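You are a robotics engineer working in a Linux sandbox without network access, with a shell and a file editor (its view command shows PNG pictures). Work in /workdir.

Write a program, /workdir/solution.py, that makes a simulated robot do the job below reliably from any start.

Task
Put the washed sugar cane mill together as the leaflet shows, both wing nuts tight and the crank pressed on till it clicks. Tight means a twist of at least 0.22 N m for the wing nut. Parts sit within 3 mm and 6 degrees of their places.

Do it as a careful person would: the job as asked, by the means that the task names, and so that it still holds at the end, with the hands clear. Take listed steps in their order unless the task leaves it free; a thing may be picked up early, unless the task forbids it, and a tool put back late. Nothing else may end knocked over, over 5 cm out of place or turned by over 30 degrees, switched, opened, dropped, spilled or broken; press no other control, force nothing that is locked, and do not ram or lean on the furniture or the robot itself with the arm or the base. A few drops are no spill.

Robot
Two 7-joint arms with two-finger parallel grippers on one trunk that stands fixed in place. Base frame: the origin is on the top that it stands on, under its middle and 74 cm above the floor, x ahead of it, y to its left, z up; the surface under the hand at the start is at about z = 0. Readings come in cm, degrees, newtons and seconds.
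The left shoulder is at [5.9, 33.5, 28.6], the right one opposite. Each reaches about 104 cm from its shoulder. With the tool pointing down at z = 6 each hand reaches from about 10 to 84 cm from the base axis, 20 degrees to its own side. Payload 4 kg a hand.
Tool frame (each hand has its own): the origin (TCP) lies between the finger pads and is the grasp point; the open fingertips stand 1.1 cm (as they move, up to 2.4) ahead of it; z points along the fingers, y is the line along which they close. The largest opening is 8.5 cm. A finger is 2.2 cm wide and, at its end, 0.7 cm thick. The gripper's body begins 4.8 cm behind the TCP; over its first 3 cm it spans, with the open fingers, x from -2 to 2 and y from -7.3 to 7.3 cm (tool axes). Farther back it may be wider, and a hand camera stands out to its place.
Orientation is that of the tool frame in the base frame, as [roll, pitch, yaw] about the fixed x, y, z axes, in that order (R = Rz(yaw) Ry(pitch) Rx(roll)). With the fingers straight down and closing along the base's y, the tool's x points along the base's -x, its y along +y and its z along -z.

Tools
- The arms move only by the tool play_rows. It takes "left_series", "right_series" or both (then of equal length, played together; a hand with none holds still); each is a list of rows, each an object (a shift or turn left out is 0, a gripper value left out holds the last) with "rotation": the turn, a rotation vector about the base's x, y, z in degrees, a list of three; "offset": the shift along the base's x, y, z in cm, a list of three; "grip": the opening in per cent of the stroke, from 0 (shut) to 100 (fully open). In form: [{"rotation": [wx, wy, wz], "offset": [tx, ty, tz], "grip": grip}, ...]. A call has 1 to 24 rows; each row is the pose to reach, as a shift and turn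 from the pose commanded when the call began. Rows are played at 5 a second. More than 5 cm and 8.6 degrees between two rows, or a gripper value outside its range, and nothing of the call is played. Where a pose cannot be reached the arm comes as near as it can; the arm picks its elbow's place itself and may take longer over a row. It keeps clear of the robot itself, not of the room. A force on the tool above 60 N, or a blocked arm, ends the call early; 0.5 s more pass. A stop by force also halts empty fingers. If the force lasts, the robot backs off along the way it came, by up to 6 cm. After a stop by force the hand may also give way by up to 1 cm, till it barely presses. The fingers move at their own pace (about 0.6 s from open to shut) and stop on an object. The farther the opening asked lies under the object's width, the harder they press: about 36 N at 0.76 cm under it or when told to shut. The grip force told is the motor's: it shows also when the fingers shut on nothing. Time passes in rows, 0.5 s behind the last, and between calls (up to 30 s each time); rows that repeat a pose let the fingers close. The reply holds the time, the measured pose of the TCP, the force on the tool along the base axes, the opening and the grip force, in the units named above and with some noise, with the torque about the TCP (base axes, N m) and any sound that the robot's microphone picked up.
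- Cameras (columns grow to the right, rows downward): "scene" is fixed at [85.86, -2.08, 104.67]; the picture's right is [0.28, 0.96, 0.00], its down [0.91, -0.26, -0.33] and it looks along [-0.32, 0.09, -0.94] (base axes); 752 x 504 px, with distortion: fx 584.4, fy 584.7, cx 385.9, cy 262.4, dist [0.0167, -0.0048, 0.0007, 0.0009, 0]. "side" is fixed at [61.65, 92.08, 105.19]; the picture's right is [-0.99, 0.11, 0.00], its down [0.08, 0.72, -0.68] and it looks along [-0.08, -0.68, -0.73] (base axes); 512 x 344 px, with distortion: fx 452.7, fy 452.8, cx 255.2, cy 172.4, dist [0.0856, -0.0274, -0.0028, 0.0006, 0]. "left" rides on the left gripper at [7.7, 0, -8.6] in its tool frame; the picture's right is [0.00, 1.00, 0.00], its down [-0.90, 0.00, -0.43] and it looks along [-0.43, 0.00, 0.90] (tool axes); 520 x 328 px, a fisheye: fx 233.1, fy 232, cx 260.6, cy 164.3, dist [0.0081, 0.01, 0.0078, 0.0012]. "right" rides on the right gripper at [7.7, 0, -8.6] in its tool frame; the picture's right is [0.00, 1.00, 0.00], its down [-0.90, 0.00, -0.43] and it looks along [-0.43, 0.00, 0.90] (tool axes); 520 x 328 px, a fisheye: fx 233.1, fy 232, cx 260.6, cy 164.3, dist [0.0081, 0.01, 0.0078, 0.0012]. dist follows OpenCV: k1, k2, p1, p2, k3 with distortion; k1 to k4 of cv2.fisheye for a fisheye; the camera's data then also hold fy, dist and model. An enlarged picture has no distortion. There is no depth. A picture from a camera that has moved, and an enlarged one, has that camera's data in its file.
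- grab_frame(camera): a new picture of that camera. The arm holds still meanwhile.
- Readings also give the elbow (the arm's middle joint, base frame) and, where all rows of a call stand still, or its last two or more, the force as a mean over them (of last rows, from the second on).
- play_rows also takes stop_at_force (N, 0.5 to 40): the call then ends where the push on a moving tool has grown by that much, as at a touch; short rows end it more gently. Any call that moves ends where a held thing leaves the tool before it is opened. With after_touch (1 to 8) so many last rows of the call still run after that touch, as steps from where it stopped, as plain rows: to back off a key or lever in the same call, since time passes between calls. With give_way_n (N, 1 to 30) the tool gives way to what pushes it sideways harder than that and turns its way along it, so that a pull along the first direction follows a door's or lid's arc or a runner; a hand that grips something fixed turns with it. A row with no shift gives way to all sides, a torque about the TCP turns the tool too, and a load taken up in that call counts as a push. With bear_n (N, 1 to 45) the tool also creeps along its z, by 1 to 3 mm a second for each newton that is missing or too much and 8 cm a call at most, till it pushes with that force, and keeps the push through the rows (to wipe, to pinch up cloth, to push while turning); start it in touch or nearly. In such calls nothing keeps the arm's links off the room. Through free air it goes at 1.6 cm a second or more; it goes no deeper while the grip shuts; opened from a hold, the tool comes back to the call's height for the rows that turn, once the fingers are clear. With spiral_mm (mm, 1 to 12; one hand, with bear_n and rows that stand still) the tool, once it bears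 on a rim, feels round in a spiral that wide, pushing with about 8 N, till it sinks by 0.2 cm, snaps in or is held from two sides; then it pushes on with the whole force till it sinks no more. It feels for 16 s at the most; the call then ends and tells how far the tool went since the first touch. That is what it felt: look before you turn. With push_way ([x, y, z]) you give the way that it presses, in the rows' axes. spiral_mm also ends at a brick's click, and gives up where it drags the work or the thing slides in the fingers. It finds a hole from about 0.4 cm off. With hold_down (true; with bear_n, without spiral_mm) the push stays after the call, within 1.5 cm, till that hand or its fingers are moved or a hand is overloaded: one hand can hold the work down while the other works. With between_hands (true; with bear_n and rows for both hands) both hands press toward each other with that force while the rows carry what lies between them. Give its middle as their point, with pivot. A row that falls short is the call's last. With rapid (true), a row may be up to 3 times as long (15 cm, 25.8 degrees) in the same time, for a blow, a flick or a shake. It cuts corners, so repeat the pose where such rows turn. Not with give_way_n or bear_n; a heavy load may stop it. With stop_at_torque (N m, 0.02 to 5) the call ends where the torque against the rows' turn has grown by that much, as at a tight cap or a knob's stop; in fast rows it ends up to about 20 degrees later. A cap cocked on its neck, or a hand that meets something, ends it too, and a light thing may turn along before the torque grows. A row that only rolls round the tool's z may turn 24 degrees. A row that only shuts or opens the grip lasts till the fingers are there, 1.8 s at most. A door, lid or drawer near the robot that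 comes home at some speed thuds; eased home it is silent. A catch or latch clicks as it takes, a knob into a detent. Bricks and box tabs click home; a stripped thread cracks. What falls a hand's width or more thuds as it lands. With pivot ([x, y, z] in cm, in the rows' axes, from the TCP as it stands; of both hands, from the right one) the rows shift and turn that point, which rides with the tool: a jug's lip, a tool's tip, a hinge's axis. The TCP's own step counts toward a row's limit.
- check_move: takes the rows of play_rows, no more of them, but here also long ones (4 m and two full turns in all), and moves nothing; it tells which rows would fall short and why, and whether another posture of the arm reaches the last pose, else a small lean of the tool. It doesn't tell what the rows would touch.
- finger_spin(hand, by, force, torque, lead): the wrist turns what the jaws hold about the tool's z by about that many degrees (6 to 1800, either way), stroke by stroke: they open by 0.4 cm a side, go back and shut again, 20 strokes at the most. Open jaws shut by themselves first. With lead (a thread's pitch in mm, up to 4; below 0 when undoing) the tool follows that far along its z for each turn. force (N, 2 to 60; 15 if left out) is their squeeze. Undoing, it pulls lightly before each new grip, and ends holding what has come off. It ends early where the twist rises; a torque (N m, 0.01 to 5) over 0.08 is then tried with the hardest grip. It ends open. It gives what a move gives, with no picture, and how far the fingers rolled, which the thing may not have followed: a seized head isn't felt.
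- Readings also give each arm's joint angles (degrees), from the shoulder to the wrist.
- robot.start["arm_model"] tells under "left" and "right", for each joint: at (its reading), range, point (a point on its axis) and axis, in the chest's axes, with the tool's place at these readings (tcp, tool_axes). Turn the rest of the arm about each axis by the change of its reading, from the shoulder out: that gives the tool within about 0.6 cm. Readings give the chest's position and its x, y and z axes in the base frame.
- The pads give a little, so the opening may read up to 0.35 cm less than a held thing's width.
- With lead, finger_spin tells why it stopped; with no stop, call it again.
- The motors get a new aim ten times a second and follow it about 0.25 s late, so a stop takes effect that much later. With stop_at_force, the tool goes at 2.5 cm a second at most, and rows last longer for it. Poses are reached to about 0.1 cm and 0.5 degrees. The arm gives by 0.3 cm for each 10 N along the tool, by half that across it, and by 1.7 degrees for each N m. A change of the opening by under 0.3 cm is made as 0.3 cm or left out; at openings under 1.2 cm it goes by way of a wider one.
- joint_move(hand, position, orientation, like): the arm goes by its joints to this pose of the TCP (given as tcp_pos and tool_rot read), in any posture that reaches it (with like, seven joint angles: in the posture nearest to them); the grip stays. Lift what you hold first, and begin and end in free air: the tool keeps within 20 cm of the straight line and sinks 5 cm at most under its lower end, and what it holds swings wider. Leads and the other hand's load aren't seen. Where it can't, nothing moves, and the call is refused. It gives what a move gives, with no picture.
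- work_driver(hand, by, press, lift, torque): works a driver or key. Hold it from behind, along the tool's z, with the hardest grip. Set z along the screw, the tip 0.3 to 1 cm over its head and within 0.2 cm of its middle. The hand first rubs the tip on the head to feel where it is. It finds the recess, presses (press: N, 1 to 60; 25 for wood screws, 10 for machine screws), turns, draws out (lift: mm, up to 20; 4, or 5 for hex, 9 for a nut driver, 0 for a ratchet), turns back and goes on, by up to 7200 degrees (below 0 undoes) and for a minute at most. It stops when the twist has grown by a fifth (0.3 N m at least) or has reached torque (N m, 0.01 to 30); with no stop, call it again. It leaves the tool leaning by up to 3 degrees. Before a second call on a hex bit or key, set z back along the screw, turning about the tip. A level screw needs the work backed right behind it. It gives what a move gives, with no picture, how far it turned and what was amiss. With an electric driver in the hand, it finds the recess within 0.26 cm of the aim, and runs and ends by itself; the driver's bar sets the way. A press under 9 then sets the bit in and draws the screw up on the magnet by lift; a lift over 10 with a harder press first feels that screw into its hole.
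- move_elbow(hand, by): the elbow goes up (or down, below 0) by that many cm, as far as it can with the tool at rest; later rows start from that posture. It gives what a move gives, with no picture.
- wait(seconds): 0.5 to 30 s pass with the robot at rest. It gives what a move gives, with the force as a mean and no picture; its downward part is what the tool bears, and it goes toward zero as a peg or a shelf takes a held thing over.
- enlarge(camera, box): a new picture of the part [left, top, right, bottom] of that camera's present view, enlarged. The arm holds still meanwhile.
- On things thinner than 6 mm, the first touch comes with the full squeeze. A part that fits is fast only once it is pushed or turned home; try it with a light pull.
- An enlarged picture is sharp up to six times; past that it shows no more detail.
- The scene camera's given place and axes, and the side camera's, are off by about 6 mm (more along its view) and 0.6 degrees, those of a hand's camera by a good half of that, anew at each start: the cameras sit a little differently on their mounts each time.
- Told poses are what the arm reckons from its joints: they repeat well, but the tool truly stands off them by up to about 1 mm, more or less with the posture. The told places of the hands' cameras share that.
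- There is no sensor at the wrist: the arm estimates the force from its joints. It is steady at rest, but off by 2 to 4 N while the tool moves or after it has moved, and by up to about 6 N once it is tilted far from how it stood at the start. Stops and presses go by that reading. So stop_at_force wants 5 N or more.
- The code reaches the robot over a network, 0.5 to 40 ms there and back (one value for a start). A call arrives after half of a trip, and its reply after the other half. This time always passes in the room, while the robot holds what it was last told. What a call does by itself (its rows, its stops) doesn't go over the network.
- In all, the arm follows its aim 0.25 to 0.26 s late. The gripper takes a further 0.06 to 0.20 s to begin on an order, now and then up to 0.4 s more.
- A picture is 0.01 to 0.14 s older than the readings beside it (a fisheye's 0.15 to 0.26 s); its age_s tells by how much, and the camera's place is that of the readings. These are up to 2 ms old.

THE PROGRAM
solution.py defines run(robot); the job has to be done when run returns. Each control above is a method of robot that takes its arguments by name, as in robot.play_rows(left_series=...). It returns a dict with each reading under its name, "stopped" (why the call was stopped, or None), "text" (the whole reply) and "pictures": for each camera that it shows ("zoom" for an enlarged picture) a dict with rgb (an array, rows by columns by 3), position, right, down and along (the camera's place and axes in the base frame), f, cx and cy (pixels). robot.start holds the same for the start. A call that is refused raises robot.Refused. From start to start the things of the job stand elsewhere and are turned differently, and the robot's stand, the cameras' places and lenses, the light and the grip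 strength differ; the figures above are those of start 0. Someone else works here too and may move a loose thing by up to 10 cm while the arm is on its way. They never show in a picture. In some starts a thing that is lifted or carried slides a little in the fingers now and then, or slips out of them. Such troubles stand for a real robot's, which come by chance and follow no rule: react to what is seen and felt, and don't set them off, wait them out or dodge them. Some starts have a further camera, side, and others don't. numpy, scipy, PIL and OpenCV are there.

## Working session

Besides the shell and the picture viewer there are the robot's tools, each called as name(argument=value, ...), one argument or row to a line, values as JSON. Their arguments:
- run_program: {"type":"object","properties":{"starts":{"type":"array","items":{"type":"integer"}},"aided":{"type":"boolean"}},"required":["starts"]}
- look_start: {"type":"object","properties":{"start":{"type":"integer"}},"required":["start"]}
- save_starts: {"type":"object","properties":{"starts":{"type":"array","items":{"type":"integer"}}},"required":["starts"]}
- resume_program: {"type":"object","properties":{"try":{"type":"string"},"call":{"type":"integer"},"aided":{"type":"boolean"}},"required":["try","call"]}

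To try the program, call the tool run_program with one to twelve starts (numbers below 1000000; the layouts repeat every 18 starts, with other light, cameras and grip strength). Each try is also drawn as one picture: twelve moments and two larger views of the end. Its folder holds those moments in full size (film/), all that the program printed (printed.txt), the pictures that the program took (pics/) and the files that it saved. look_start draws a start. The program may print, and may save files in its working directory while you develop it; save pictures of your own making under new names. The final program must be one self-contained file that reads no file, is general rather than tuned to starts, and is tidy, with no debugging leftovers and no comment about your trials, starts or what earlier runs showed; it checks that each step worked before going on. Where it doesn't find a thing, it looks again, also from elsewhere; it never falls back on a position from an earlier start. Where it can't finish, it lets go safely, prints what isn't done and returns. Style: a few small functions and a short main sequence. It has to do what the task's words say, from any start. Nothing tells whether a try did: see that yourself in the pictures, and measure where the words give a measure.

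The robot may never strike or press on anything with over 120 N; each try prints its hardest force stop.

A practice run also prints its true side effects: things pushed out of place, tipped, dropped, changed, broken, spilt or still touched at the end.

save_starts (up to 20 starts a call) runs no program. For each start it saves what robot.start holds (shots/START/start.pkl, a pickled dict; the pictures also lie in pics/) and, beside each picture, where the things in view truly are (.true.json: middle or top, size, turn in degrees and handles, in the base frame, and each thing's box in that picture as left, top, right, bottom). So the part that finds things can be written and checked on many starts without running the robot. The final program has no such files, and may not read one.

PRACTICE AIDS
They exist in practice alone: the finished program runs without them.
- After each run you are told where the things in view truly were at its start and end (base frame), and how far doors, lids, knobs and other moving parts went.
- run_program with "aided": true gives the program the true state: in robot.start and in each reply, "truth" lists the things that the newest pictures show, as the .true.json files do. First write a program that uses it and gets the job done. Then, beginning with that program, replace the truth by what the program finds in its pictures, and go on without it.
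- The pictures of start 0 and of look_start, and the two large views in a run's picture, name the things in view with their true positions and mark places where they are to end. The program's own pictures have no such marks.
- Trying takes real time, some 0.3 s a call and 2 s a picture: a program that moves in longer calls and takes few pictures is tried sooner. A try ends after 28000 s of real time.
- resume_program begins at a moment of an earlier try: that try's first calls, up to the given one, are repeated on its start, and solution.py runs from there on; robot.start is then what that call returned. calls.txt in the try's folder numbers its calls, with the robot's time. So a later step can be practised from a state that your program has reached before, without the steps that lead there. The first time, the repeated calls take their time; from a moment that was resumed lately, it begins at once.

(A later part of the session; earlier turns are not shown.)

```bash
cd /workdir && cat src/g_handling.py
```

```text
# ---------------------------------------------------------------- looking at a part, taking it and setting it down

OVER_MILL = 16.5


def around(points, margin):
    return (points[:, None] + margin * CUBE).reshape(-1, 3)


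def inspect(bench, thing, spot):
    """Looks closely for the thing at a spot; from two sides, unless it clearly rests as usual. Returns the pictures."""
    size, middle, pictures = thing.shape.radius, np.r_[spot[:2], bench.level(spot) + 1.5], []
    for leans in (FROM_ABOVE, ASLANT):
        pictures.append(view(bench, middle, 19 + 0.8 * size, leans).look(middle + (size + 2) * CUBE * [1, 1, 0]))
        seen = sightings(bench, pictures, thing.kind, [middle * [1, 1, 0]], 3, thing)
        if not seen or seen[0][1] > 0.66:
            break
    if not seen or seen[0][0] < 1.3:
        raise Trouble(f'the {thing.kind.name} is not there')
    thing.pose = seen[0][2]
    return pictures


def guesses(bench, thing):
    """Spots where the thing may be: where it was, then what wide views show near there, from afar and all over."""
    def shown(picture, spots, cell):
        return [thing.kind.middle(pose) for merit, _, pose in sightings(bench, [picture], thing.kind, spots, cell, thing)[:1]
                if merit > 1.0]

    def near(spot):
        try:
            return shown(view(bench, spot * [1, 1, 0], 30).look(), table_spots(bench, 7, spot, 14), 4.5)
        except Trouble:
            return []

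    if thing.pose is not NOWHERE:
        yield thing.middle
        yield from near(thing.middle)
    for arm in bench.arms:
        park(bench, arm)
    yield from shown(scene_picture(bench), table_spots(bench, 16), 10)
    for spot in (*(board.middle for board in bench.all_of(*BOARDS)), *table_spots(bench, 26, reach=55)):
        yield from near(spot)


def locate(bench, thing):
    """Finds a loose thing exactly. Returns close pictures of it."""
    for spot in guesses(bench, thing):
        with contextlib.suppress(Trouble):
            return inspect(bench, thing, spot)
    thing.pose = NOWHERE
    raise Trouble(f'the {thing.kind.name} is not to be seen')


def grasp(bench, arm, thing, pose, grip, pictures=()):
    """Shuts the fingers on the thing, which has about this pose; the pictures show it from elsewhere.

    Returns by how much the thing is rolled from the pose that the grip is made for.
    """
    arm.set_width(grip.opening)
    go(bench, arm, pose @ grip.pose @ shift(z=-STAND_OFF))
    pictures = [*pictures, arm.look(around(thing.corners, 0.7))]
    level, screens = thing.kind.level(thing.pose), bench.placed(thing)
    rough = max((at_rest(pictures, thing.kind, start, screens, 0.6) for start in (thing.pose, level @ inv(thing.pose) @ level)),
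                key=lambda result: result[1])[0]
    thing.pose, share = at_rest(pictures[-1:], thing.kind, rough, screens, 0.15)
    if share < 0.35:
        raise Trouble(f'the {thing.kind.name} has moved')
    tool = thing.kind.nearest(thing.pose, pose) @ grip.pose
    tool = shift(z=max(0, bench.level(tool[:3, 3]) - 0.05 - lowest(*gripper(tool, grip.width)[0])) - grip.press) @ tool
    arm.slide(tool @ shift(z=-STAND_OFF))
    arm.slide(tool, stop_at_force=7)
    arrived = gap(arm.pose, tool)[0] < 0.35
    if arrived:
        arm.set_width(grip.shut)
    if not arrived or arm.width < EMPTY or abs(arm.width + 0.1 - grip.width) > grip.play:
        bench.misses.append(tool)
        arm.set_width(grip.opening)
        arm.slide(tool @ shift(z=-STAND_OFF))
        raise Trouble(f'the {thing.kind.name} is not between the fingers' if arrived else 'something is in the way')
    rolled = inv(thing.kind.level(thing.pose)) @ thing.pose
    arm.held, arm.grip, arm.in_hand = thing, grip, inv(grip.pose) @ rolled
    thing.pose = arm.taken_from = arm.pose @ arm.in_hand
    return rolled


def lift(bench, arm):
    """Lifts the held thing off what it stands on, or out of the mill."""
    pose = arm.pose @ arm.in_hand
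    rise = (OVER_MILL - lowest(arm.held.shape, pose)) * bench.over_mill(arm.held.kind.middle(pose))
    arm.slide(shift(z=max(rise, 3)) @ arm.pose, 1.0)


def take(bench, arm, thing, carry, pictures):
    """Picks the thing up. Returns the pose that it will have at the end of the carry."""
    rolled = grasp(bench, arm, thing, carry.start, carry.grip, pictures)
    if carry.grip.final:
        see_gripped(bench, arm, arm.look(around(thing.corners, 0.5)))
    lift(bench, arm)
    return carry.end @ rolled


def fit_held(bench, arm, picture, spread, doubt, angle=0):
    """Like refine, for the held thing: it moves between the pads, from a start that is turned there by angle."""
    thing, tool = arm.held, arm.pose
    pads = axes(apply(tool, (0, 0, fingertip(arm.width) - 0.7)), tool[:3, 1], Z - tool[:3, 1] * tool[2, 1])
    start = moved(thing.shape, tool @ arm.bias @ arm.in_hand, np.r_[0, 0, 0, Y * angle], pads)
    level, down, swing = spread
    return refine([picture], thing.shape, start, [level, 0.03, down, 0.2, swing, 0.2], bench.placed(), doubt, pads)


def see_gripped(bench, arm, picture):
    """Learns how the thing sits in the fingers while it still stands at a known height, and so by how much it
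    looks farther from the camera than it is."""
    thing, arm.bias = arm.held, np.eye(4)
    seen, share = fit_held(bench, arm, picture, (0.4, 0.4, 0.2), 0.6)
    if share < 0.25:
        raise Trouble(f'the {thing.kind.name} sits askew in the fingers')
    sight = thing.kind.middle(seen) - picture.pose[:3, 3]
    arm.bias = shift(*sight @ arm.pose[:3, :3] * (thing.kind.middle(seen) - thing.middle)[2] / min(sight[2], -5))
    arm.in_hand = inv(arm.pose @ arm.bias) @ seen


def see_held(bench, arm, picture):
    """Corrects where the held thing sits in the fingers. The more it would have slid, the clearer that has to show."""
    fits = [fit_held(bench, arm, picture, spread, doubt)
            for spread, doubt in (((0.02, 0.02, 0.2), 0.6), ((0.02, 0.5, 2), 1.2), ((0.5, 0.5, 8), 1.2))]
    if max(share for _, share in fits) < 0.45:
        fits += [fit_held(bench, arm, picture, (0.5, 0.5, 8), 1.2, angle) for angle in range(-75, 76, 10)]
    seen, share = fits[np.argmax([share - (0, 0.03, 0.15)[min(k, 2)] for k, (_, share) in enumerate(fits)])]
    arm.in_hand = inv(arm.pose @ arm.bias) @ seen
    arm.held.pose = arm.pose @ arm.in_hand
    if share < 0.25:
        raise Trouble(f'the {arm.held.kind.name} sits askew in the fingers')


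def bring(arm, pose):
    """The pose of the tool that puts the held thing at this pose."""
    return pose @ inv(arm.in_hand)


def let_go(bench, arm):
    """Opens the fingers, if they hold anything, and draws them back."""
    if arm.held:
        arm.held.pose, arm.held = arm.pose @ arm.in_hand, None
        bench.set_frame(bench.frame.pose)
        arm.set_width(max(arm.grip.opening, arm.width + 0.6))
        arm.slide(arm.pose @ shift(z=-STAND_OFF), 1.5)


def set_down(bench, arm, pose):
    """Stands the held thing on the table."""
    go(bench, arm, bring(arm, shift(z=2.0) @ pose))
    if not arm.slide(bring(arm, shift(z=0.4) @ pose), 0.4, stop_at_force=6):
        arm.slide(bring(arm, shift(z=-0.1) @ pose), 0.1, stop_at_force=6)
    let_go(bench, arm)


def stand_up(bench, arm, nut, carry, pictures):
    """Tips a lying nut up in its place. The hold on its wing tips is poor, so it stays low."""
    grasp(bench, arm, nut, carry.start, carry.grip, pictures)
    lying = shift(z=bench.level(nut.middle)) @ grounded(nut.shape, NUT.level(nut.pose))
    hovers = [0.3] * (len(TIPPING) - 1) + [0.12]
    arm.play([shift(z=hover) @ lying @ step @ inv(lying) @ arm.pose for step, hover in zip(TIPPING, hovers)])
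    let_go(bench, arm)


def put_aside(bench, arm):
    """Stands the held thing where it came from or, if it no longer sits in the fingers so, on a bare place."""
    thing, kind = arm.held, arm.held.kind
    rolled = inv(kind.level(arm.taken_from)) @ arm.taken_from
    grip = Grip(rolled @ inv(arm.in_hand), arm.width)
    hanging = DOWN @ inv(grip.pose)
    hanging = shift(z=-min(lowest(thing.shape, hanging), lowest(*gripper(DOWN, arm.width)[0]))) @ hanging
    places = [shift(*spot) @ turn(Z * yaw) for spot in free_spots(bench, thing, arm, arm) for yaw in range(0, 360, 30)]
    for poses in ([kind.level(arm.taken_from)], [place @ rest for place in places for rest in kind.stands],
                  [place @ hanging for place in places]):
        costs = [awkwardness(bench, arm, thing, pose, grip) for pose in poses]
        if min(costs, default=np.inf) < np.inf:
            return set_down(bench, arm, poses[np.argmin(costs)] @ rolled)
    raise Trouble(f'there is no place for the {kind.name}')
```

```bash
cd /workdir && cat src/h_steps.py src/i_main.py
```

```text
# ---------------------------------------------------------------- fitting the parts

# The places of the parts in the frame's axes, in the leaflet's order; a nut's is where its thread begins.
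SEATS = {PAN: [shift(0, PAN_Y, 1.4)], SIEVE: [shift(0, PAN_Y - 3.5, 1.8)], LOWER: [shift(0, AXIS_Y, 6.35)],
         BLOCK: [shift(side * POST_X, AXIS_Y, 8.45) for side in SIDES], DRIVE: [shift(0, AXIS_Y, 10.55)],
         PLATE: [shift(0, AXIS_Y, 13.0)], NUT: [shift(*stud, 14.4) for stud in STUDS],
         CRANK: [shift(7.17, AXIS_Y, 10.55)]}
# The turns at its seat among which a part may be put in.
TURNS = {NUT: [Z * angle for angle in range(0, 180, 10)], CRANK: [X * angle for angle in (90, 105, -45, -30, -60)]}
# The heights over its seat at which a part is lined up anew; it is lowered to the last one.
HEIGHTS = {PAN: (12.5, 1.3, 0), SIEVE: (2.6, 0), LOWER: (8.0, 0), BLOCK: (6.6, 4.2), DRIVE: (3.8, 0), PLATE: (2.7, 0),
           NUT: (1.3, 0), CRANK: (0,)}
NUT_HOME = 13.8
TIGHT = 0.45


def see_frame(bench, arm, picture):
    """Corrects the frame's pose from a picture of the hand's camera."""
    frame = bench.frame
    screens = bench.placed(frame) + arm.body(arm.pose, arm.width)[4:]
    pose, share = refine([picture], frame.shape, flat(frame.pose), [0.2, 0.2, 0.05, 0.1, 0.1, 0.4], screens, 0.8)
    if share > 0.3:
        bench.set_frame(pose)
    elif len(picture.edges(frame.shape, frame.pose, screens)[0]) > 100:
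        bench.frame_moved = True
        raise Trouble('the frame is not where it was')


def come_over(bench, arm, place):
    """Carries the held part over a place in the frame's axes, high enough to clear the mill."""
    tool = bring(arm, bench.frame.pose @ place)
    rise = OVER_MILL - min(lowest(*piece) for piece in arm.body(tool, arm.width))
    while rise > 1 and arm.slack(shift(z=rise) @ tool) < 3:
        rise -= 1
    go(bench, arm, shift(z=max(rise, 1)) @ tool)


def line_up(bench, arm, place):
    """Brings the held part to a place in the frame's axes, by sight of both."""
    thing = arm.held
    for _ in range(3):
        thing.pose = arm.pose @ arm.in_hand
        corners = np.vstack([thing.corners, apply(bench.frame.pose @ shift(z=-2) @ place, thing.shape.corners)])
        picture = arm.look(around(corners, 0.5 + 3 / thing.shape.radius))
        see_frame(bench, arm, picture)
        see_held(bench, arm, picture)
        goal = bring(arm, bench.frame.pose @ place)
        miss = gap(arm.pose, goal)
        if arm.slack(goal) < 0 or clearance(gripper(goal, arm.width), bench.placed(), 0.1) < 0:
            raise Trouble(f'the {thing.kind.name} has slid too far in the fingers')
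        arm.slide(goal, 1.5)
        if miss[0] < 0.15 and miss[1] < 1.0:
            return


def ease_in(arm, goal, way, short):
    """Moves the held part along way to the tool's goal, feeling round for the opening if it stops too far short."""
    arm.slide(goal, 0.5, stop_at_force=7)
    if (goal - arm.pose)[:3, 3] @ way > short:
        arm.slide(shift(*way * -0.2) @ arm.pose)
        arm.play([arm.pose] * 3, bear_n=6, spiral_mm=4, push_way=way.tolist())
    if (goal - arm.pose)[:3, 3] @ way > short:
        raise Trouble(f'the {arm.held.kind.name} does not go in')


def seen_in(bench, thing, seats, picture):
    """The seat among these in which the picture shows the part, or None, and the part's pose.

    A part that isn't even near is taken to have fallen.
    """
    places = [bench.frame.pose @ seat for seat in seats]
    fits = [refine([picture], thing.shape, place, [0.3, 0.3, 0.8, 3, 3, 3], bench.placed(thing), 1.5) for place in places]
    (pose, share), seat, place = max(zip(fits, seats, places), key=lambda option: option[0][1])
    if share > 0.45 and np.linalg.norm(thing.kind.middle(pose) - thing.kind.middle(place)) < 0.5:
        return seat, place
    return None, pose if share > 0.55 else grounded(thing.shape, place)


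def lower_in(bench, arm, seat):
    """Lowers the held part into its seat and lets go. Tells whether it is then seen to sit there."""
    thing, heights = arm.held, HEIGHTS[arm.held.kind]
    come_over(bench, arm, shift(z=heights[0]) @ seat)
    for here, there in zip(heights, heights[1:]):
        line_up(bench, arm, shift(z=here) @ seat)
        ease_in(arm, bring(arm, bench.frame.pose @ shift(z=there - 0.1) @ seat), -Z, 0.5)
    let_go(bench, arm)
    picture = arm.look(around(apply(bench.frame.pose @ seat, thing.shape.corners), 1.0))
    thing.seat, thing.pose = seen_in(bench, thing, [seat], picture)
    return thing.seat is not None


def hold_mill(bench, arm):
    """Steadies the mill by its top plate, as far from the other arm as it can."""
    plate = bench.all_of(PLATE)[0]
    options = [(pose, grip) for pose in PLATE.variants(plate.pose) for x in (0, 1, 2)
               for grip in grips((x, 0, 0.4), Y, -Z, 5.6, 0.8, (0, 12, 24, 34, 44))]
    costs = [awkwardness(bench, arm, plate, pose, grip) - 40 * bench.room(arm, pose @ grip.pose, grip.opening, 3, *bench.things)
             for pose, grip in options]
    (pose, grip), cost = options[np.argmin(costs)], min(costs)
    tool = pose @ grip.pose
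    if cost == np.inf:
        raise Trouble('no hand can hold the mill')
    arm.set_width(grip.opening)
    travel(bench, arm, tool @ shift(z=-STAND_OFF))
    arm.slide(tool, stop_at_force=7)
    arm.set_width(0)
    arm.held, arm.grip, arm.in_hand = plate, grip, inv(grip.pose)
    if abs(arm.width - grip.width) > grip.play:
        raise Trouble('the top plate is not between the fingers')


def bear(arm, way, force):
    """Pushes along way with that force. Returns how far the tool went."""
    start = arm.pose
    arm.play([start] * 10, bear_n=force, push_way=way.tolist())
    return (arm.pose - start)[:3, 3] @ way


def press_on(bench, arm, seat):
    """Presses the held crank onto the shaft till it clicks, while the other hand holds the mill."""
    come_over(bench, arm, shift(x=3.4) @ seat)
    line_up(bench, arm, shift(x=3.4) @ seat)
    hold_mill(bench, bench.other(arm))
    line_up(bench, arm, shift(x=2.7) @ seat)
    inward, arm.heard = -bench.frame.pose[:3, 0], ''
    ease_in(arm, bring(arm, bench.frame.pose @ shift(x=0.25) @ seat), inward, 0.8)
    for force in (30, 42):
        if 'snap' not in arm.heard:
            bear(arm, inward, force)
    bear(arm, inward, 1)
    if 'snap' not in arm.heard and bear(arm, -inward, 10) > 1.5:
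        raise Trouble('the crank does not click on')
    arm.held.seat = SEATS[CRANK][0]
    for hand in (arm, bench.other(arm)):
        let_go(bench, hand)


def twist(arm):
    """The torque with which the held thing resists a turn about the tool's z."""
    return -arm.reading('wrist_torque') @ arm.pose[:3, 2]


def is_tight(arm):
    """Turns the nut on by small steps from a slack start. Tells whether it resists with the torque wanted."""
    slack = twist(arm)
    for _ in range(5):
        arm.play([arm.pose @ turn(Z * 3)] * 3)
        if twist(arm) - slack > TIGHT:
            return True
    return False


def tighten(bench, nut):
    """Turns a nut down its stud, half a turn to a grip, till it is tight."""
    grip = GRIPS[NUT][0]
    cost, arm, pose = min(((awkwardness(bench, arm, nut, pose, grip), arm, pose)
                           for arm in bench.arms for pose in NUT.variants(nut.pose)), key=lambda option: option[0])
    if cost == np.inf:
        raise Trouble('no hand can turn the wing nut')
    grasp(bench, arm, nut, pose, grip)
    place = nut.seat[:3, 3].copy()
    for _ in range(24):
        angles = np.linspace(0, min(180, 90 - arm.posture(arm.pose)[5]), 24)[1:]
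        stopped = angles[0] > 0 and arm.play([arm.pose @ turn(Z * angle) for angle in angles], stop_at_torque=0.4)
        tight = stopped and is_tight(arm)
        place[2] = NUT_HOME if tight else max(place[2] - 0.04, NUT_HOME + 0.1)
        nut.seat = axes(place, (inv(bench.frame.pose) @ arm.pose @ arm.in_hand)[:3, 1], Z)
        if tight:
            let_go(bench, arm)
            if seen_in(bench, nut, [nut.seat], arm.look(around(nut.corners, 1.0)))[0] is None:
                raise Trouble('the wing nut is stuck before it is down')
            return
        if arm.posture(arm.pose)[5] > 45:
            arm.set_width(4.6)
            arm.play([arm.pose @ turn(Z * -22.5 * k) for k in range(1, 9)], rapid=True)
            arm.raise_elbow()
            arm.slide(bring(arm, bench.frame.pose @ nut.seat @ turn(Z * 180)))
            arm.set_width(0)
    raise Trouble('the wing nut does not get tight')


def free_seats(bench, kind):
    """The places in the frame's axes that a part of this kind may still take, with all the turns allowed there."""
    taken = [other.seat for other in bench.all_of(kind) if other.seat is not None]
    return [seat @ turn(rotvec) for seat in SEATS[kind] for rotvec in TURNS.get(kind, [UPRIGHT])
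            if all(gap(seat, other)[0] > 2 for other in taken)]


def find_part(bench, thing):
    """Finds a part: in the mill if it was last seen there, else on the table. Returns close pictures of it."""
    if thing.pose is not NOWHERE and bench.over_mill(thing.middle):
        seats = free_seats(bench, thing.kind)
        nearest = min(seats, key=lambda seat: gap(bench.frame.pose @ seat, thing.pose)[0])
        corners = apply(bench.frame.pose @ nearest, thing.shape.corners)
        picture = view(bench, corners.mean(0), 24).look(around(corners, 1.5))
        thing.seat, thing.pose = seen_in(bench, thing, [seat for seat in seats if gap(seat, nearest)[0] < 1], picture)
        if thing.corners[:, 2].min() > 0.5:
            return [picture]
    return locate(bench, thing)


def fit_part(bench, thing):
    """Carries a part to a free seat, by way of the table where it needs another grip."""
    kind, above = thing.kind, shift(z=HEIGHTS[thing.kind][-1])
    fitters = [arm for arm in bench.arms if kind is not CRANK or arm.outward * bench.frame.pose[1, 0] >= 0]
    for _ in range(8):
        pictures = find_part(bench, thing)
        if thing.seat is not None:
            return
        goals = [bench.frame.pose @ above @ seat for seat in free_seats(bench, kind)]
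        arm, carry, final = plan(bench, thing, goals, fitters)
        if carry.grip in WING_TIPS:
            stand_up(bench, arm, thing, carry, pictures)
            continue
        end = take(bench, arm, thing, carry, pictures)
        seat = inv(bench.frame.pose @ above) @ end
        if not final:
            set_down(bench, arm, end)
        elif kind is CRANK:
            return press_on(bench, arm, seat)
        elif lower_in(bench, arm, seat):
            return
    raise Trouble(f'the {kind.name} does not come to sit in its place')
# ---------------------------------------------------------------- the job

def set_in_order(bench):
    """Lets go of the mill, puts loose parts that the hands hold aside, and finds the frame if it has moved."""
    loose = [arm for arm in bench.arms if arm.held and arm.held.seat is None]
    for arm in loose:
        arm.call('wait', seconds=0.5)
        if bench.other(arm).held:
            arm.slide(shift(*3 * bench.frame.pose[:3, 0]) @ arm.pose, 0.5)
        lift(bench, arm)
    for arm in bench.arms:
        if arm not in loose:
            let_go(bench, arm)
    for arm in loose:
        put_aside(bench, arm)
    if bench.frame_moved:
        find_frame(bench)


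def attempt(bench, tries, step, *arguments):
    """Does a step, setting things in order and trying again when it goes wrong."""
    for _ in range(tries):
        try:
            set_in_order(bench)
            return step(bench, *arguments)
        except (Trouble, bench.robot.Refused) as trouble:
            print(f'{step.__name__}: {trouble}')
    raise Trouble(f'{step.__name__} has failed {tries} times')


def withdraw(bench, arm):
    """Takes the hand clear. What it can't put aside, it lowers till it touches and leaves there."""
    try:
        attempt(bench, 2, park, arm)
    except Trouble:
        with contextlib.suppress(Trouble, bench.robot.Refused):
            if arm.held:
                arm.slide(shift(z=-arm.pose[2, 3]) @ arm.pose, 0.5, stop_at_force=6)
                let_go(bench, arm)
            arm.slide(raised(arm.pose, 30), stop_at_force=10)


def run(robot):
    bench = Bench(robot)
    to_do = [(step, kind, k) for kind, seats in SEATS.items() for k in range(len(seats))
             for step in ((fit_part, tighten) if kind is NUT else (fit_part,))]
    try:
        for doubtful in attempt(bench, 3, survey):
            attempt(bench, 2, locate, doubtful)
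        while to_do:
            step, kind, k = to_do[0]
            attempt(bench, 7, step, bench.all_of(kind)[k])
            to_do.pop(0)
        print('The mill is put together: both wing nuts are tight and the crank has clicked on.')
    except Trouble as trouble:
        print(f'Stopped, as {trouble}. Not done:', ', '.join(f'{step.__name__} ({kind.name})' for step, kind, _ in to_do))
    for arm in bench.arms:
        withdraw(bench, arm)
```

```bash
cd /workdir && cat dev_tail.py; echo ------; cat dev_watch.py; echo -----; cat m_all.py; echo ----; cat m_nuts.py; echo; cat sum.sh; cat t_plan.py; cat offline.py; cat build.py
```

```text
# ================================================================ DEV HARNESS
import pickle, time, sys, io, os, base64, traceback, zlib
DEV = dict(n=0, fig=0, t0=time.time(), truth={})
_G = globals()
import types
sys.modules['sol'] = _m = types.ModuleType('sol')
for _n in ('Bench', 'Arm', 'Thing', 'Grip'):
    if _n in _G: _G[_n].__module__ = 'sol'; setattr(_m, _n, _G[_n])
_LOG = open('log.txt', 'w') if __name__ != 'offline' else sys.stdout
class _P(pickle.Pickler):
    def persistent_id(self, o):
        if isinstance(o, Kind): return ('kind', [k for k, v in _G.items() if v is o][0])
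        if isinstance(o, Shape):
            for k, v in _G.items():
                if v is o: return ('shape', k)
                if isinstance(v, Kind) and v.shape is o: return ('kshape', k)
            return ('fingers', round(float(o.solids[1][:, 1].min() * 2), 1))
        if isinstance(o, Proxy): return ('robot', '')
        if isinstance(o, Picture): return ('pic', (o.data, o.mount, o.screens))
class _U(pickle.Unpickler):
    def persistent_load(self, p):
        t, k = p
        if t in ('kind', 'shape'): return _G[k]
        if t == 'kshape': return _G[k].shape
        if t == 'fingers': return fingers_shape(k)
        if t == 'pic': return Picture(*k)
        return DEV.get('robot')
    def find_class(self, m, n):
        return _G[n] if n in ('Bench', 'Arm', 'Thing', 'Grip') else super().find_class(m, n)
def dumps(o):
    b = io.BytesIO(); _P(b).dump(o); return b.getvalue()
def loads(b): return _U(io.BytesIO(b)).load()
def say(*a): print(f"[{DEV['n']} {time.time()-DEV['t0']:.0f}s]", *a, file=_LOG, flush=True)
def six(p): return np.r_[p[:3, 3].round(2), rotvec_of(p).round(1)].tolist()
class Proxy:
    def __init__(self, robot):
        self.r, self.start, self.Refused = robot, robot.start, robot.Refused
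        self.note(robot.start)
    def note(self, r):
        for t in r.get('truth') or []: DEV['truth'].setdefault(t['name'], {})[tuple(t['centre'])] = (DEV['n'], t)
    def __getattr__(self, name):
        def f(**k):
            try: r = getattr(self.r, name)(**k)
            except self.Refused as e:
                say('REFUSED', name, e); raise
            DEV['n'] += 1; self.note(r)
            extra = [l for l in r['text'].split('\n') if l and not l.startswith(('left_', 'right_', 'left joints', 'right joints', 'time_s', 'chest', 'truth'))] if name not in ('enlarge', 'grab_frame') else []
            if r['stopped'] or extra: say('   ', name, ' '.join(extra).replace('the force on the tool changed by as much as was asked; the commanded pose now lies on the row\'s line, as far along as the tool got', 'FORCE')[:600])
            return r
        return f
def dev_overlay(pic, items):
    im = np.ascontiguousarray(pic.data['rgb'].copy())
    for shape, pose, screens in items:
        for p in pic.edges(shape, pose, screens)[1]:
            u, v = p.round().astype(int); im[v, u] = (255, 0, 0)
    return im
def dev_save(tag, ims):
    DEV['fig'] += 1
    cv2.imwrite(f"d{DEV['n']:04d}_{DEV['fig']:03d}_{tag}.jpg", np.hstack(ims)[..., ::-1], [cv2.IMWRITE_JPEG_QUALITY, 92])
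def dev_truth(thing):
    names = [n for n in DEV['truth'] if thing.kind.name.split()[-1] in n and thing.kind.name.split()[0] in n]
    c = [v for n in names for v in DEV['truth'][n].values()]
    if not c: return ''
    n, t = min(c, key=lambda v: np.linalg.norm(thing.middle - v[1]['centre']))
    return f"err {(thing.middle - t['centre']).round(2).tolist()} yaw {np.degrees(np.arctan2(thing.pose[1,0],thing.pose[0,0])):.1f}/{t['yaw']} tilt {tilt_of(thing.pose[:3,2],Z):.1f}/{t['tilt']} (call {n})"
def checkpoint(bench, tag):
    open(f"ck_{DEV['n']:04d}_{tag}.pkl", 'wb').write(dumps((bench, {k: v for k, v in bench.robot.start.items()}, DEV['n'])))
    say('CHECKPOINT', tag)
def restore(robot, blob):
    DEV['robot'] = robot
    now = robot.start
    bench, start, DEV['n'] = loads(zlib.decompress(base64.b64decode(blob)))
    robot.start = start
    bench.left.readings.update({k: v for k, v in now.items() if k.startswith(('left_', 'right_'))})
    return bench
def watch(name, after=None, before=None):
    if name not in _G: return
    f = _G[name]
    def g(*a, **k):
        if before: before(*a, **k)
        r = f(*a, **k)
        if after: after(r, *a, **k)
        return r
    g.__name__ = name
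    _G[name] = g
------
watch('calibrate', lambda r, bench, arm: say('calibrated', arm.side, six(arm.mount), dev_truth(bench.frame)))
_fit = fit
def fit(scene, spread, reaches, start=0.0):
    r = _fit(scene, spread, reaches, start)
    DEV['last'] = (scene, r)
    return r
def show_last(tag):
    scene, (numbers, shares) = DEV['last']
    ims = {}
    for pic, cam, shape, pose, screens in scene(numbers):
        ims.setdefault(id(pic), (pic, []))[1].append((shape, pic.pose @ inv(cam) @ pose, screens))
    ims = [dev_overlay(*v) for v in ims.values()]
    h = max(i.shape[0] for i in ims)
    dev_save(tag, [np.pad(i, ((0, h - i.shape[0]), (0, 0), (0, 0))) for i in ims])
    return np.round(shares, 2).tolist()
watch('calibrate', lambda r, bench, arm: say('   shares', show_last('cal')))
watch('sightings', lambda r, bench, picture, kind, *a: say('sightings', kind.name, [(round(float(m), 2), round(float(s), 2)) for m, s, p in r], dev_truth(Thing(kind, r[0][2])) if r else ''))
def _added(r, bench, picture, kind, *a):
    t = bench.things[-1]
    if kind is SIEVE:
        say('final', [(t.kind.name, dev_truth(t)) for t in bench.things])
        dev_save('survey', [cv2.resize(dev_overlay(picture, [(t.shape, t.pose, []) for t in bench.things]), None, fx=1, fy=1)])
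watch('add_best', _added)
watch('add_leaflet', lambda r, bench, p: say('leaflet', dev_truth(bench.things[-1])))
def _refined(r, pictures, shape, pose, spread, screens, doubt, pivot=None):
    caller = sys._getframe(2).f_code.co_name
    if caller == 'at_rest': caller = sys._getframe(3).f_code.co_name
    if caller == '<listcomp>': caller = 'sits'
    if caller == '<genexpr>': caller = sys._getframe(3).f_code.co_name.replace('see_', '')
    if caller == 'fit_held': return
    if caller in ('sightings', 'calibrate', 'add_leaflet'): return
    name = [v.name for v in _G.values() if isinstance(v, Kind) and v.shape is shape]
    pv = shift(*apply(pose, shape.centre)) if pivot is None else pivot
    d = six(inv(pv) @ r[0] @ inv(pose) @ pv)
    ims = [dev_overlay(p, [(shape, r[0], screens)]) for p in pictures]
    dev_save(caller, ims)
    kind = [v for v in _G.values() if isinstance(v, Kind) and v.shape is shape]
    say('  ', caller, name, 'moved', d, 'share', round(r[1], 2), 'fig', DEV['fig'], dev_truth(Thing(kind[0], r[0])) if kind and shape is not FRAME.shape else '')
    open(f"f{DEV['fig']:03d}.pkl", 'wb').write(dumps((pictures, shape, pose, spread, screens, doubt, pivot, r)))
watch('refine', _refined)
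watch('inspect', lambda r, bench, thing, spot: r and dev_save('inspect', [dev_overlay(r, [(thing.shape, thing.pose, [])])]))
watch('plan', lambda r, bench, thing, goal, fitters: say('plan', thing.kind.name, r[0].side, 'grip', (GRIPS[thing.kind]+[r[1].grip]).index(r[1].grip), 'final', r[2], 'pick', r[0].posture(r[1].start @ r[1].grip.pose).round().tolist(), 'put', r[0].posture(r[1].end @ r[1].grip.pose).round().tolist(), six(r[1].end)[:3]))
watch('take', lambda r, bench, arm, thing, carry, first: say('taken', thing.kind.name, 'width', arm.width, 'force', arm.reading('gripper_force'), arm.reading('wrist_force').tolist(), 'in hand', six(arm.in_hand @ carry.grip.pose)))
_sw = Arm.set_width
def _set_width(self, w):
    _sw(self, w)
    if w == 0 and sys._getframe(1).f_code.co_name != 'tighten': say('   shut to', self.width, self.reading('wrist_force').tolist())
Arm.set_width = _set_width
watch('let_go', before=lambda bench, arm: arm.held and say('let go at', six(inv(DEV['bench'].frame.pose) @ arm.pose @ arm.in_hand), 'z', round((arm.pose @ arm.in_hand)[2, 3], 2), 'force', arm.reading('wrist_force').tolist()))
def dev_elbow(arm): return round(float(np.linalg.norm(arm.reading('elbow') - arm.links(arm.posture(arm.pose))[1][:3, 3])), 1)
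def dev_state(arm, tag): say(tag, six(inv(DEV['bench'].frame.pose) @ arm.pose @ arm.in_hand), 'F', arm.reading('wrist_force').tolist(), 'T', arm.reading('wrist_torque').tolist(), 'w', arm.width, 'roll', arm.posture(arm.pose).round()[5], 'elbow', dev_elbow(arm), arm.readings['time_s'])
watch('seen_in', lambda r, bench, thing, seat, pic: r[0] is not None or say('PRINT NOT SITTING', thing.kind.name))
watch('is_tight', lambda r, arm: dev_state(arm, f'tight {r}'), lambda arm: dev_state(arm, 'stopped'))

def print(*a, **k): say('PRINT', *a) if 'file' not in k else __import__('builtins').print(*a, **k)
watch('bear', lambda r, arm, way, force: dev_state(arm, f'bear {force} went {r:.2f}'))
watch('hold_mill', lambda r, bench, arm: say('holder', arm.posture(arm.pose).round().tolist(), arm.reading('wrist_force').tolist()))
watch('add_best', lambda r, bench, picture, kind: say('merit', kind.name, round(float(r), 2)))
_cnt = {}
watch('fit_part', lambda r, bench, thing: checkpoint(bench, thing.kind.name.split()[-1]))
watch('tighten', lambda r, bench, thing: checkpoint(bench, 'tight'))
watch('survey', lambda r, bench: checkpoint(bench, 'survey'))

watch('stand_up', lambda r, bench, arm, nut, *a: dev_state(arm, 'stood up'))
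def dev_true(thing, where):
    names = [n for n in DEV['truth'] if thing.kind.name.split()[-1] in n and thing.kind.name.split()[0] in n]
    c = [v for n in names for v in DEV['truth'][n].values() if v[0] == DEV['n']]
    return min(c, key=lambda v: np.linalg.norm(where - v[1]['centre']))[1] if c else None
def _heldwatch(f):
  def g(bench, arm, picture):
    thing, before = arm.held, arm.in_hand
    t = dev_true(thing, thing.kind.middle(arm.pose @ before))
    try: f(bench, arm, picture)
    finally:
        dev_save('held', [dev_overlay(picture, [(thing.shape, arm.pose @ arm.bias @ arm.in_hand, bench.placed())])])
        open(f"h{DEV['fig']:03d}.pkl", 'wb').write(dumps((picture, thing.kind, arm.pose, before, arm.width, bench.placed(), t, (), DEV.get('takes', 0))))
        d = inv(arm.pose)[:3, :3] @ (thing.kind.middle(arm.pose @ arm.in_hand) - t['centre']) if t else np.zeros(3)
        say('   held', thing.kind.name, 'moved', six(arm.in_hand @ inv(before))[3:], (thing.kind.middle(arm.in_hand) - thing.kind.middle(before)).round(2).tolist(), 'fig', DEV['fig'], 'toolerr', d.round(2).tolist(), 'bias', round(arm.bias[2, 3], 2), dev_truth(thing))
  return g
see_held, see_gripped = _heldwatch(see_held), _heldwatch(see_gripped)
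def _track(name):
    for arm in (DEV['bench'].arms if 'bench' in DEV else []):
        key = 'track' + arm.side
        if not arm.held or arm.held.seat is not None: DEV.pop(key, 0); continue
        t = dev_true(arm.held, arm.held.kind.middle(arm.pose @ arm.in_hand))
        if t:
            c = apply(inv(arm.pose), t['centre'])
            if key in DEV and np.linalg.norm(c - DEV[key]) > 0.2:
                say('SLIDE', arm.held.kind.name, (c - DEV[key]).round(2).tolist(), 'down in tool', (-arm.pose[2, :3]).round(1).tolist(), 'at', arm.pose[:3, 3].round().tolist(), t['yaw'], t['tilt'], sys._getframe(4).f_code.co_name); DEV[key] = c
            DEV.setdefault(key, c)
_call = Arm.call
def _c(self, control, **k):
    r = _call(self, control, **k); _track(control); return r
Arm.call = _c
watch('take', before=lambda *a: DEV.update(takes=DEV.get('takes', 0) + 1))
-----
_run = run
def dev_main(bench):
    if not BLOB:
        init = Bench.__init__
        def keep(self, robot): init(self, robot); DEV['bench'] = self
        Bench.__init__ = keep
        return _run(bench.robot)
    for kind in SEATS:
        for thing in bench.all_of(kind):
            if thing.seat is None: attempt(bench, 5, fit_part, thing)
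            if kind is NUT and thing.seat[2, 3] > NUT_HOME + 0.01: attempt(bench, 2, tighten, thing)
    for arm in bench.arms:
        attempt(bench, 2, park, arm)
    say('ALL DONE')
----
def dev_main(bench):
    attempt(bench, 3, survey)
    for nut in bench.all_of(NUT):
        for k in range(2):
            picture = locate(bench, nut)
            goals = [bench.frame.pose @ seat for seat in free_seats(bench, NUT)]
            arm, carry, final = plan(bench, nut, goals, bench.arms)
            say('PRINT roll before', six(inv(NUT.level(nut.pose)) @ nut.pose)[3:], 'final', final)
            end = take(bench, arm, nut, carry, picture)
            say('PRINT in hand', six(arm.in_hand @ carry.grip.pose), arm.width)
            if not final: set_down(bench, arm, end); continue
            put_aside(bench, arm); break

#!/bin/bash
for d in runs/$1_start*; do echo "== ${d#runs/} $(tail -1 $d/calls.txt | cut -d' ' -f1-3)"; grep "PRINT\|Traceback\|Error\|REFUSED\|SLIDE" $d/log.txt | sed 's/, /,/g; s/PRINT //' | cut -c1-${2:-130} | head -${3:-14}; done
exec(open('/workdir/offline.py').read())
import time
class Sim:
    Refused=RuntimeError
    def __init__(self,b): self.b=b; self.rows=0; self.worst=(99,'')
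    def wait(self,**k): return {}
    def play_rows(self,rapid=False,**k):
        for arm in self.b.arms:
            rows=k.get(arm.side+'_series')
            if not rows: continue
            st=arm.pose; prev=st
            for r in rows:
                p=turn(r.get('rotation',[0,0,0]))@st; p[:3,3]=st[:3,3]+r.get('offset',[0,0,0])
                d,a=gap(prev,p); assert d<=(15 if rapid else 5) and (a<=(25.8 if rapid else 8.6) or d<0.01 and a<=24),(d,a); prev=p; self.rows+=1
                s=arm.slack(p)
                if s<self.worst[0]: self.worst=(round(s),arm.side,arm.posture(p).round().tolist())
            w=rows[-1].get('grip'); w=None if w is None else (DEV['w'] if abs(w*0.085-3.15)<0.001 else w*0.085 or DEV['w'])
            set_pose(arm,p,w)
        DEV['stop']=DEV.get('stop',0)-('stop_at_torque' in k)
        return {'stopped':'torque' if 'stop_at_torque' in k and DEV['stop']<=0 else None}
Arm.raise_elbow=lambda self: None
Arm.look=lambda self,points=None: 'pic'
refine=lambda pictures,shape,pose,*a: (pose,0.8)
def sightings(bench,picture,kind,spots,cell,thing):
    p=thing.pose
    if kind is NUT and p[2,2]>0.8: p=shift(z=bench.level(p[:3,3]))@flat(p)
    return [(3,0.8,p)]
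_plan=plan
def plan(bench,thing,goal,fitters):
    t0=time.time(); arm,c,final=_plan(bench,thing,goal,fitters); DEV['w']=c.grip.width
    DEV['out'].append(f"{arm.side[0]}{('T%s'%arm.posture(c.end@c.grip.pose).round().astype(int).tolist()).replace(' ','') if c.grip in WING_TIPS else (GRIPS[thing.kind]+[c.grip]).index(c.grip) if c.grip.play<1 else 'P%.1f'%c.grip.width}"+('' if final else f"@{c.end[0,3]:.0f},{c.end[1,3]:.0f}d{gap(c.end,c.start)[0]:.0f}")+f"({c.cost:.0f}"+(f" {time.time()-t0:.0f}s)" if time.time()-t0>3 else ')'))
    return arm,c,final
KINDS=[globals()[k] for k in sys.argv[1].split(',')] if sys.argv[1]!='all' else [PAN,SIEVE,LOWER,BLOCK,DRIVE,PLATE,NUT,CRANK]
is_tight=lambda arm: True
def see_gripped(bench,arm,p): arm.bias=np.eye(4)
def see_frame(*a): pass
def bear(arm,way,f):
    arm.heard='snap'; o=b.other(arm)
    if f>20: DEV['out'].append('gap %.1f holder %s'%(clearance(arm.body(arm.pose,0.8)[:4],o.body(o.pose,5.6)[:4],9),(round(rotvec_of(inv(b.frame.pose)@arm.pose@arm.in_hand)[0]),'cam',(inv(arm.in_hand)[2,0]).round(),'room',round(clearance(gripper(arm.pose,1.4),b.placed(),3),1))))
_hm=hold_mill
def hold_mill(b,arm):
    w=DEV['w']; DEV['w']=5.6; _hm(b,arm); DEV['w']=w; DEV['out'].append('H%.1f lean %.0f r%.1f'%(b.room(arm,arm.pose,5.6,4,*b.things),tilt_of(arm.pose[:3,2],-Z),b.room(arm,arm.pose,6.8,4)))
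for s in map(int,sys.argv[2:]):
    b=load_ck(f'benches/{s}.pkl'); b.robot=sim=Sim(b); DEV['out']=[]; b.misses=[]; b.frame_moved=False
    for a in b.arms: a.robot=sim; a.heard=''
    for board in b.all_of(*BOARDS): board.pose = board.kind.nearest(board.pose, b.frame.pose)
    for kind in (PAN,SIEVE,LOWER,BLOCK,DRIVE,PLATE,NUT,CRANK):
        for thing,seat in zip(b.all_of(kind),SEATS[kind]):
            if kind in KINDS:
                DEV['out'].append('| '+kind.name.split()[-1])
                try:
                    fit_part(b,thing)
                    if kind is NUT and thing.seat is not None: DEV['w']=0.35; DEV['stop']=3; tighten(b,thing)
                    if thing.seat is None and not any(a.held for a in b.arms): raise Trouble('loops')
                except Trouble as e:
                    DEV['out'].append(f'!!! {e} @{thing.middle.round()}')
                    for a in b.arms: a.held=None; set_pose(a,parking(a))
            thing.seat=[q for q in SEATS[kind] if all(o.seat is None or gap(q,o.seat)[0]>2 for o in b.all_of(kind))][0] if thing.seat is None else thing.seat; b.set_frame(b.frame.pose)
    print(s,f'yaw {rotvec_of(b.frame.pose)[2]:.0f}',' '.join(DEV['out']),'rows',sim.rows,'slack',sim.worst,flush=True)
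import os; os.environ["OPENBLAS_NUM_THREADS"]="1"; os.environ["OMP_NUM_THREADS"]="1"
import glob,pickle,json,sys,os
_main=__name__
__name__='offline'
exec('\n\n'.join(open(f).read() for f in sorted(glob.glob('/workdir/src/[a-z]_*.py')))+open('/workdir/dev_tail.py').read())
from mont import mont
import tr
class Mock:
    def __init__(self,s): self.start=tr.start(s%18)
def set_pose(arm,pose,width=None):
    arm.readings[arm.side+'_tcp_pos']=pose[:3,3].tolist(); arm.readings[arm.side+'_tool_rot']=Rotation.from_matrix(pose[:3,:3]).as_euler('xyz',degrees=True).tolist()
    if width is not None: arm.readings[arm.side+'_gripper_width']=width
def load_ck(f):
    bench,start,n=loads(open(f,'rb').read()); return bench
def load_pic(f,arm=None,width=8.5,mount=np.eye(4)):
    d=json.load(open(f[:-4]+'.json')); d={k:np.array(v) if isinstance(v,list) else v for k,v in d.items()}; d['rgb']=cv2.imread(f)[...,::-1].copy()
    P=Picture(d,mount)
    if arm: P.screens=gripper(P.told@inv(arm.camera),width)[:1]
    return P
def show(pics,items,out='/tmp/a.png',cols=3,scale=1):
    mont([dev_overlay(p,[(s,q,[]) for s,q in items]) for p in pics],out,cols,scale)
"""build.py final | build.py dev MAIN.py [checkpoint.pkl]"""
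import glob,sys,base64,zlib
src='\n\n'.join(open(f).read().rstrip('\n')+'\n' for f in sorted(glob.glob('/workdir/src/[a-z]_*.py')))
if sys.argv[1]=='dev':
    src+=open('/workdir/dev_tail.py').read()+open('/workdir/dev_watch.py').read()
    src+='\nBLOB = %r\n'%(base64.b64encode(zlib.compress(open(sys.argv[3],'rb').read())) if len(sys.argv)>3 else None)
    src+=open(sys.argv[2]).read()
    src+='''
def run(robot):
    robot = DEV['robot'] = Proxy(robot)
    bench = restore(robot, BLOB) if BLOB else Bench(robot)
    DEV['bench'] = bench
    try: dev_main(bench)
    except Exception as e: traceback.print_exc(file=_LOG); print(repr(e)); 'last' in DEV and say(show_last('crash'))
    checkpoint(DEV['bench'], 'end'); say('cpu', time.process_time())
'''
open('/workdir/solution.py','w').write(src); compile(src,'solution.py','exec'); print(len(src.split('\n')),'lines')
```

```bash
cd /workdir && diff old/src_037/f_plans.py src/f_plans.py | cut -c1-220; cat stats.py; for r in 033 034 035 036 037; do python3 stats.py $r 2>/dev/null | grep -i nut | head -30; done
```

```text
10,11c10,11
<     The open fingers are wider than the part by spare; shut, they may miss its width by play.
<     The part is carried no farther than far with it. The fingertips aim deeper by press, so as to graze the table.
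---
>     The open fingers are wider than the part by spare; told to shut so far, they may miss its width by play.
>     The fingertips aim deeper by press, so as to graze the table.
14,16c14,16
<     def __init__(self, pose, width, final=False, cost=0, spare=1.2, play=0.35, far=np.inf, press=0.0):
<         self.pose, self.width, self.final, self.cost, self.play, self.far = pose, width, final, cost, play, far
<         self.opening, self.press = min(8.4, width + spare), press
---
>     def __init__(self, pose, width, final=False, cost=0, spare=1.2, play=0.35, press=0.0, shut=0.0):
>         self.pose, self.width, self.final, self.cost, self.play = pose, width, final, cost, play
>         self.opening, self.press, self.shut = min(8.4, width + spare), press, shut
36,37c36
<     NUT: grips((0, 0, 2.2), Y, -Z, 0.35, 0.8, (0,), True) + grips((0, -0.76, 1.5), X, -Y, 3.55, 0, far=10)
<     + grips((0, 0, 1.1), Z, -Y, 2.15, 0.65, LEANS, play=0.7),
---
>     NUT: grips((0, 0, 2.2), Y, -Z, 0.35, 0.8, (0,), True) + grips((0, 0, 1.1), Z, -Y, 2.15, 0.65, LEANS, play=0.7),
41a41,43
> # A lying nut is held by its wing tips and tipped about the rim of its hub, to a slant from which it settles upright.
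> WING_TIPS = grips((0, -0.76, 1.5), X, -Y, 3.55, 0, press=0.15, shut=3.15)
> TIPPING = [shift(y=-0.76) @ turn(X * -angle) @ shift(y=0.76) for angle in range(0, 64, 7)]
45c47
<     """Rough grips, good only for moving the thing to a better place."""
---
>     """Rough grips, good only for moving the thing to a better place. Those are best that catch its widest points well."""
52,55c54,59
<         span = points[(np.abs(points[:, 0]) < 1.1) & (points[:, 2] < 0), 1]
<         if len(span) and 0.2 < np.ptp(span) < 7.5:
<             tool = tool @ shift(0, (span.min() + span.max()) / 2, -fingertip(np.ptp(span)))
<             found.append(Grip(inv(pose) @ tool, np.ptp(span), False, 30 * np.ptp(span) + 100 * lift + abs(lean), 1.5, 2.0))
---
>         caught, near = (points[(np.abs(points[:, 0]) < 1.1 + more) & (points[:, 2] < more), 1] for more in (-0.2, 0.3))
>         if len(caught) and 0.2 < np.ptp(near) < 7.5:
>             width = np.ptp(near)
>             tool = tool @ shift(0, (near.min() + near.max()) / 2, -fingertip(width))
>             cost = 30 * width + 100 * (width - np.ptp(caught) + lift) + abs(lean)
>             found.append(Grip(inv(pose) @ tool, width, False, cost, 1.5, 2.0))
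85a90,93
> def cheapest(carries):
>     return min(carries, key=lambda carry: carry.cost, default=Carry(np.inf, None, None, None))
> 
> 
88,90c96,111
<     carries = [Carry(first[grip][0] + second[grip][0] + more, grip, first[grip][1], second[grip][1])
<                for grip in first if grip in second and gap(first[grip][1], second[grip][1])[0] < grip.far]
<     return min(carries, key=lambda carry: carry.cost, default=Carry(np.inf, None, None, None))
---
>     return cheapest(Carry(first[grip][0] + second[grip][0] + more, grip, first[grip][1], second[grip][1])
>                     for grip in first if grip in second)
> 
> 
> def tippings(bench, arm, thing, pose):
>     """The carries with which the arm can stand up a nut that lies at this pose on a level place, far from the edge."""
>     if thing.kind is not NUT or abs(pose[2, 2]) > 0.1 or bench.from_edge(pose[:3, 3]) < 12:
>         return
>     lying = axes(pose[:3, 3], Z, pose[:3, 2])
>     if np.ptp([bench.level(point) for point in apply(lying, box((-2, 2), (0, 0), (-2.5, 2.5)))]) > 0:
>         return
>     for grip in WING_TIPS:
>         if all(arm.slack(lying @ step @ grip.pose) > 8 for step in TIPPING):
>             cost = np.mean([awkwardness(bench, arm, thing, lying @ step, grip) for step in TIPPING[::3]])
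>             if cost < np.inf:
>                 yield Carry(cost, grip, lying, lying @ TIPPING[-1])
103,104c124,126
<     merits = (6 * np.minimum(room - thing.shape.radius, 6) - np.abs(reach[taker] - 48) - np.maximum(reach[giver] - 64, 0)
<               - (2 if thing.kind is NUT else 0.3) * np.linalg.norm(places - thing.middle, axis=2))
---
>     inside = cv2.distanceTransform(np.uint8(heights >= 0), cv2.DIST_L2, 5) / 2
>     merits = (6 * np.minimum(room - thing.shape.radius, 6) + 2 * np.minimum(inside, 22) - np.abs(reach[taker] - 48)
>               - np.maximum(reach[giver] - 64, 0) - 0.3 * np.linalg.norm(places - thing.middle, axis=2))
115c137,138
<     """(arm, carry, whether it ends at a goal) for the first of the fewest carries by which a fitter gets to a goal."""
---
>     """(arm, carry, whether it is the last) for the first of the fewest carries that get the thing to a goal,
>     by a fitter, or that get a lying nut upright."""
121,123c144,146
<     for arm in arms:
<         if best_carry(takes[arm], fits[arm]).grip:
<             return arm, best_carry(takes[arm], fits[arm]), True
---
> 
>     def last_carry(arm, pose, holds):
>         return cheapest([best_carry(holds, fits[arm]), *tippings(bench, arm, thing, pose)])
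127c150
<         """The thing's poses at a spot, and what it costs to get to the goal from each in one carry, in two and at all."""
---
>         """The thing's poses at a spot, and what it costs to get on from each in one carry, in two and at all."""
130c153
<         one = [best_carry(stop, fits[fitter]).cost for stop in stops]
---
>         one = [last_carry(fitter, pose, stop).cost for pose, stop in zip(poses, stops)]
133a157,160
>     for arm in arms:
>         carry = last_carry(arm, thing.pose, takes[arm])
>         if carry.grip:
>             return arm, carry, True
141,144c168,171
<             carries = [best_carry(takes[arm], ways(bench, arm, thing, takes[arm], pose), more)
<                        for pose, more in zip(stops[0], stops[further]) if more < np.inf]
<             if any(carry.grip for carry in carries):
<                 return arm, min(carries, key=lambda carry: carry.cost), False
---
>             carry = cheapest(best_carry(takes[arm], ways(bench, arm, thing, takes[arm], pose), more)
>                              for pose, more in zip(stops[0], stops[further]) if more < np.inf)
>             if carry.grip:
>                 return arm, carry, False
import glob,re,sys,collections
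rows=[]
for d in sorted(sum([glob.glob(f'runs/{r}_start*') for r in sys.argv[1:]],[])):
    cur=None; out=[]
    for l in open(d+'/log.txt'):
        m=re.match(r'\[(\d+) \d+s\] plan (.*) (left|right) grip (\d+) final (\w+)',l)
        if m: cur=[m[2].split()[-1][:5]+m[4],'?',int(m[1])]; out.append(cur)
        elif cur:
            if 'shut to' in l and cur[1]=='?': cur[1]=''
            if 'SLIDE' in l:
                v=eval(re.search(r'SLIDE .*?(\[.*?\])',l)[1]); n=sum(x*x for x in v)**.5
                if n>0.27 or 'pan' not in l: cur[1]+=f'~{n:.1f}'
            if 'left the tool' in l: cur[1]+='!LOST'+str(int(l[1:].split()[0])-cur[2])+'r'+re.search(r'row (\d+)',l)[1]
            if 'not between' in l: cur[1]+='!miss'
    print(d[5:],' '.join(c[0]+c[1] for c in out))
033_start54 nut3~0.4~0.3 nut4 nut3
033_start55 nut4 nut3 nut0
033_start58 nut3 nut4 nut3
033_start63 nut3 nut3
034_start54 pan1 sieve0 sieve10!miss sieve10!miss sieve12!LOST10r13 rolle1 rolle0? rolle0? rolle0? block0!LOST13r3 block0 block19 block0!LOST12r3 block15!LOST10r4 block0~0.5 rolle1 plate0!LOST11r4~3.0 plate0 plate0 nut9 nut2 nut5 nut2 nut2~1.6 nut0 crank0 crank0~0.2 crank0
034_start55 pan1 sieve1 rolle0 block0 block0!LOST20r3 block12 block0~0.3~1.6~0.4~1.7 block20 block0 rolle1 rolle10? rolle10? rolle10? plate0 plate10!LOST9r5~0.7~0.3 nut14 nut2 nut0 nut0 crank0 crank0 crank19~0.4~0.6 crank18? crank0?
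034_start57 pan5 pan1 sieve0 rolle5 block0 block0 rolle1 rolle1 plate0 nut4 nut0 nut0 crank3~0.2
034_start58 pan0 sieve0 rolle1 block0 block0 rolle1 plate2 nut2 nut0 nut0~0.3 nut4 nut2~2.7 nut0 nut0!LOST12r4 nut0 crank0 crank19 crank0~0.2
034_start59 pan0 pan0 sieve0 rolle0 block0? block0 block0 rolle1 plate1 plate1 nut4 nut2 nut14 nut14 nut14 nut14 nut14 nut14 nut14 nut14 nut14 nut14 nut14 nut14 nut14 nut14 nut14 nut14 nut14 nut14 nut14 nut14 nut14 nut14 nut14 nut14 nut2 nut14 nut14 nut14 nut14 nut14 nut14 nut14 nut14 nut14 nut14 nut14 nut14 nut14 nut14 nut14 nut14 nut14 nut14 nut14 nut14 nut14 nut14 nut14~0.4 nut2 crank0
034_start63 pan1 sieve0 rolle1? rolle1 block1 block4 block0~0.2 rolle1 plate0 nut14!miss nut5 nut2 nut2~0.2 nut0~0.3 nut5 nut2!LOST10r8 nut5 nut2 nut2 nut0 crank0 crank1 crank1 crank1~0.2
037_start66 pan1 sieve0!LOST11r4 sieve0 rolle2 block0 block0 rolle5 plate0 nut5 nut2 nut0!LOST12r4 nut0 nut5!LOST13r5 nut14!miss nut14!miss nut14 nut2 nut0 crank0
037_start67 pan0 sieve0~0.5 sieve0 rolle1 block0!LOST12r4 block0 block0 rolle5 plate0 nut4 nut2!LOST12r5
037_start68 pan0 sieve0 rolle1 block0 block0 rolle1 plate2 nut14 nut2 nut0 nut0 crank0
037_start69 pan1 sieve0 rolle1 block0 block0 rolle5 plate0 nut5 nut2 nut0 nut7 nut2 nut0 crank0
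037_start71 pan5? pan5? pan9 sieve0 rolle1 block15 block0 block0 rolle1 plate0 nut2 nut2 nut2 nut2 nut2? nut9 nut2 nut0 nut5 nut2 nut0 crank0
037_start72 pan1 sieve0 rolle2 block0~0.2 block0~0.4 rolle1 plate0 nut9!LOST9r3 nut9 nut2!LOST15r6~4.1 nut0 nut5 nut2!miss nut2 nut0 crank0
037_start73 pan1 sieve0 rolle0 block0 block0 rolle1 plate0 nut0 nut14 nut2 nut0 crank0
037_start74 pan0 sieve0 rolle1 block0~0.2 block1~0.2 rolle5 plate1~0.2 nut14 nut2 nut0 nut7 nut2 nut0 crank0
```

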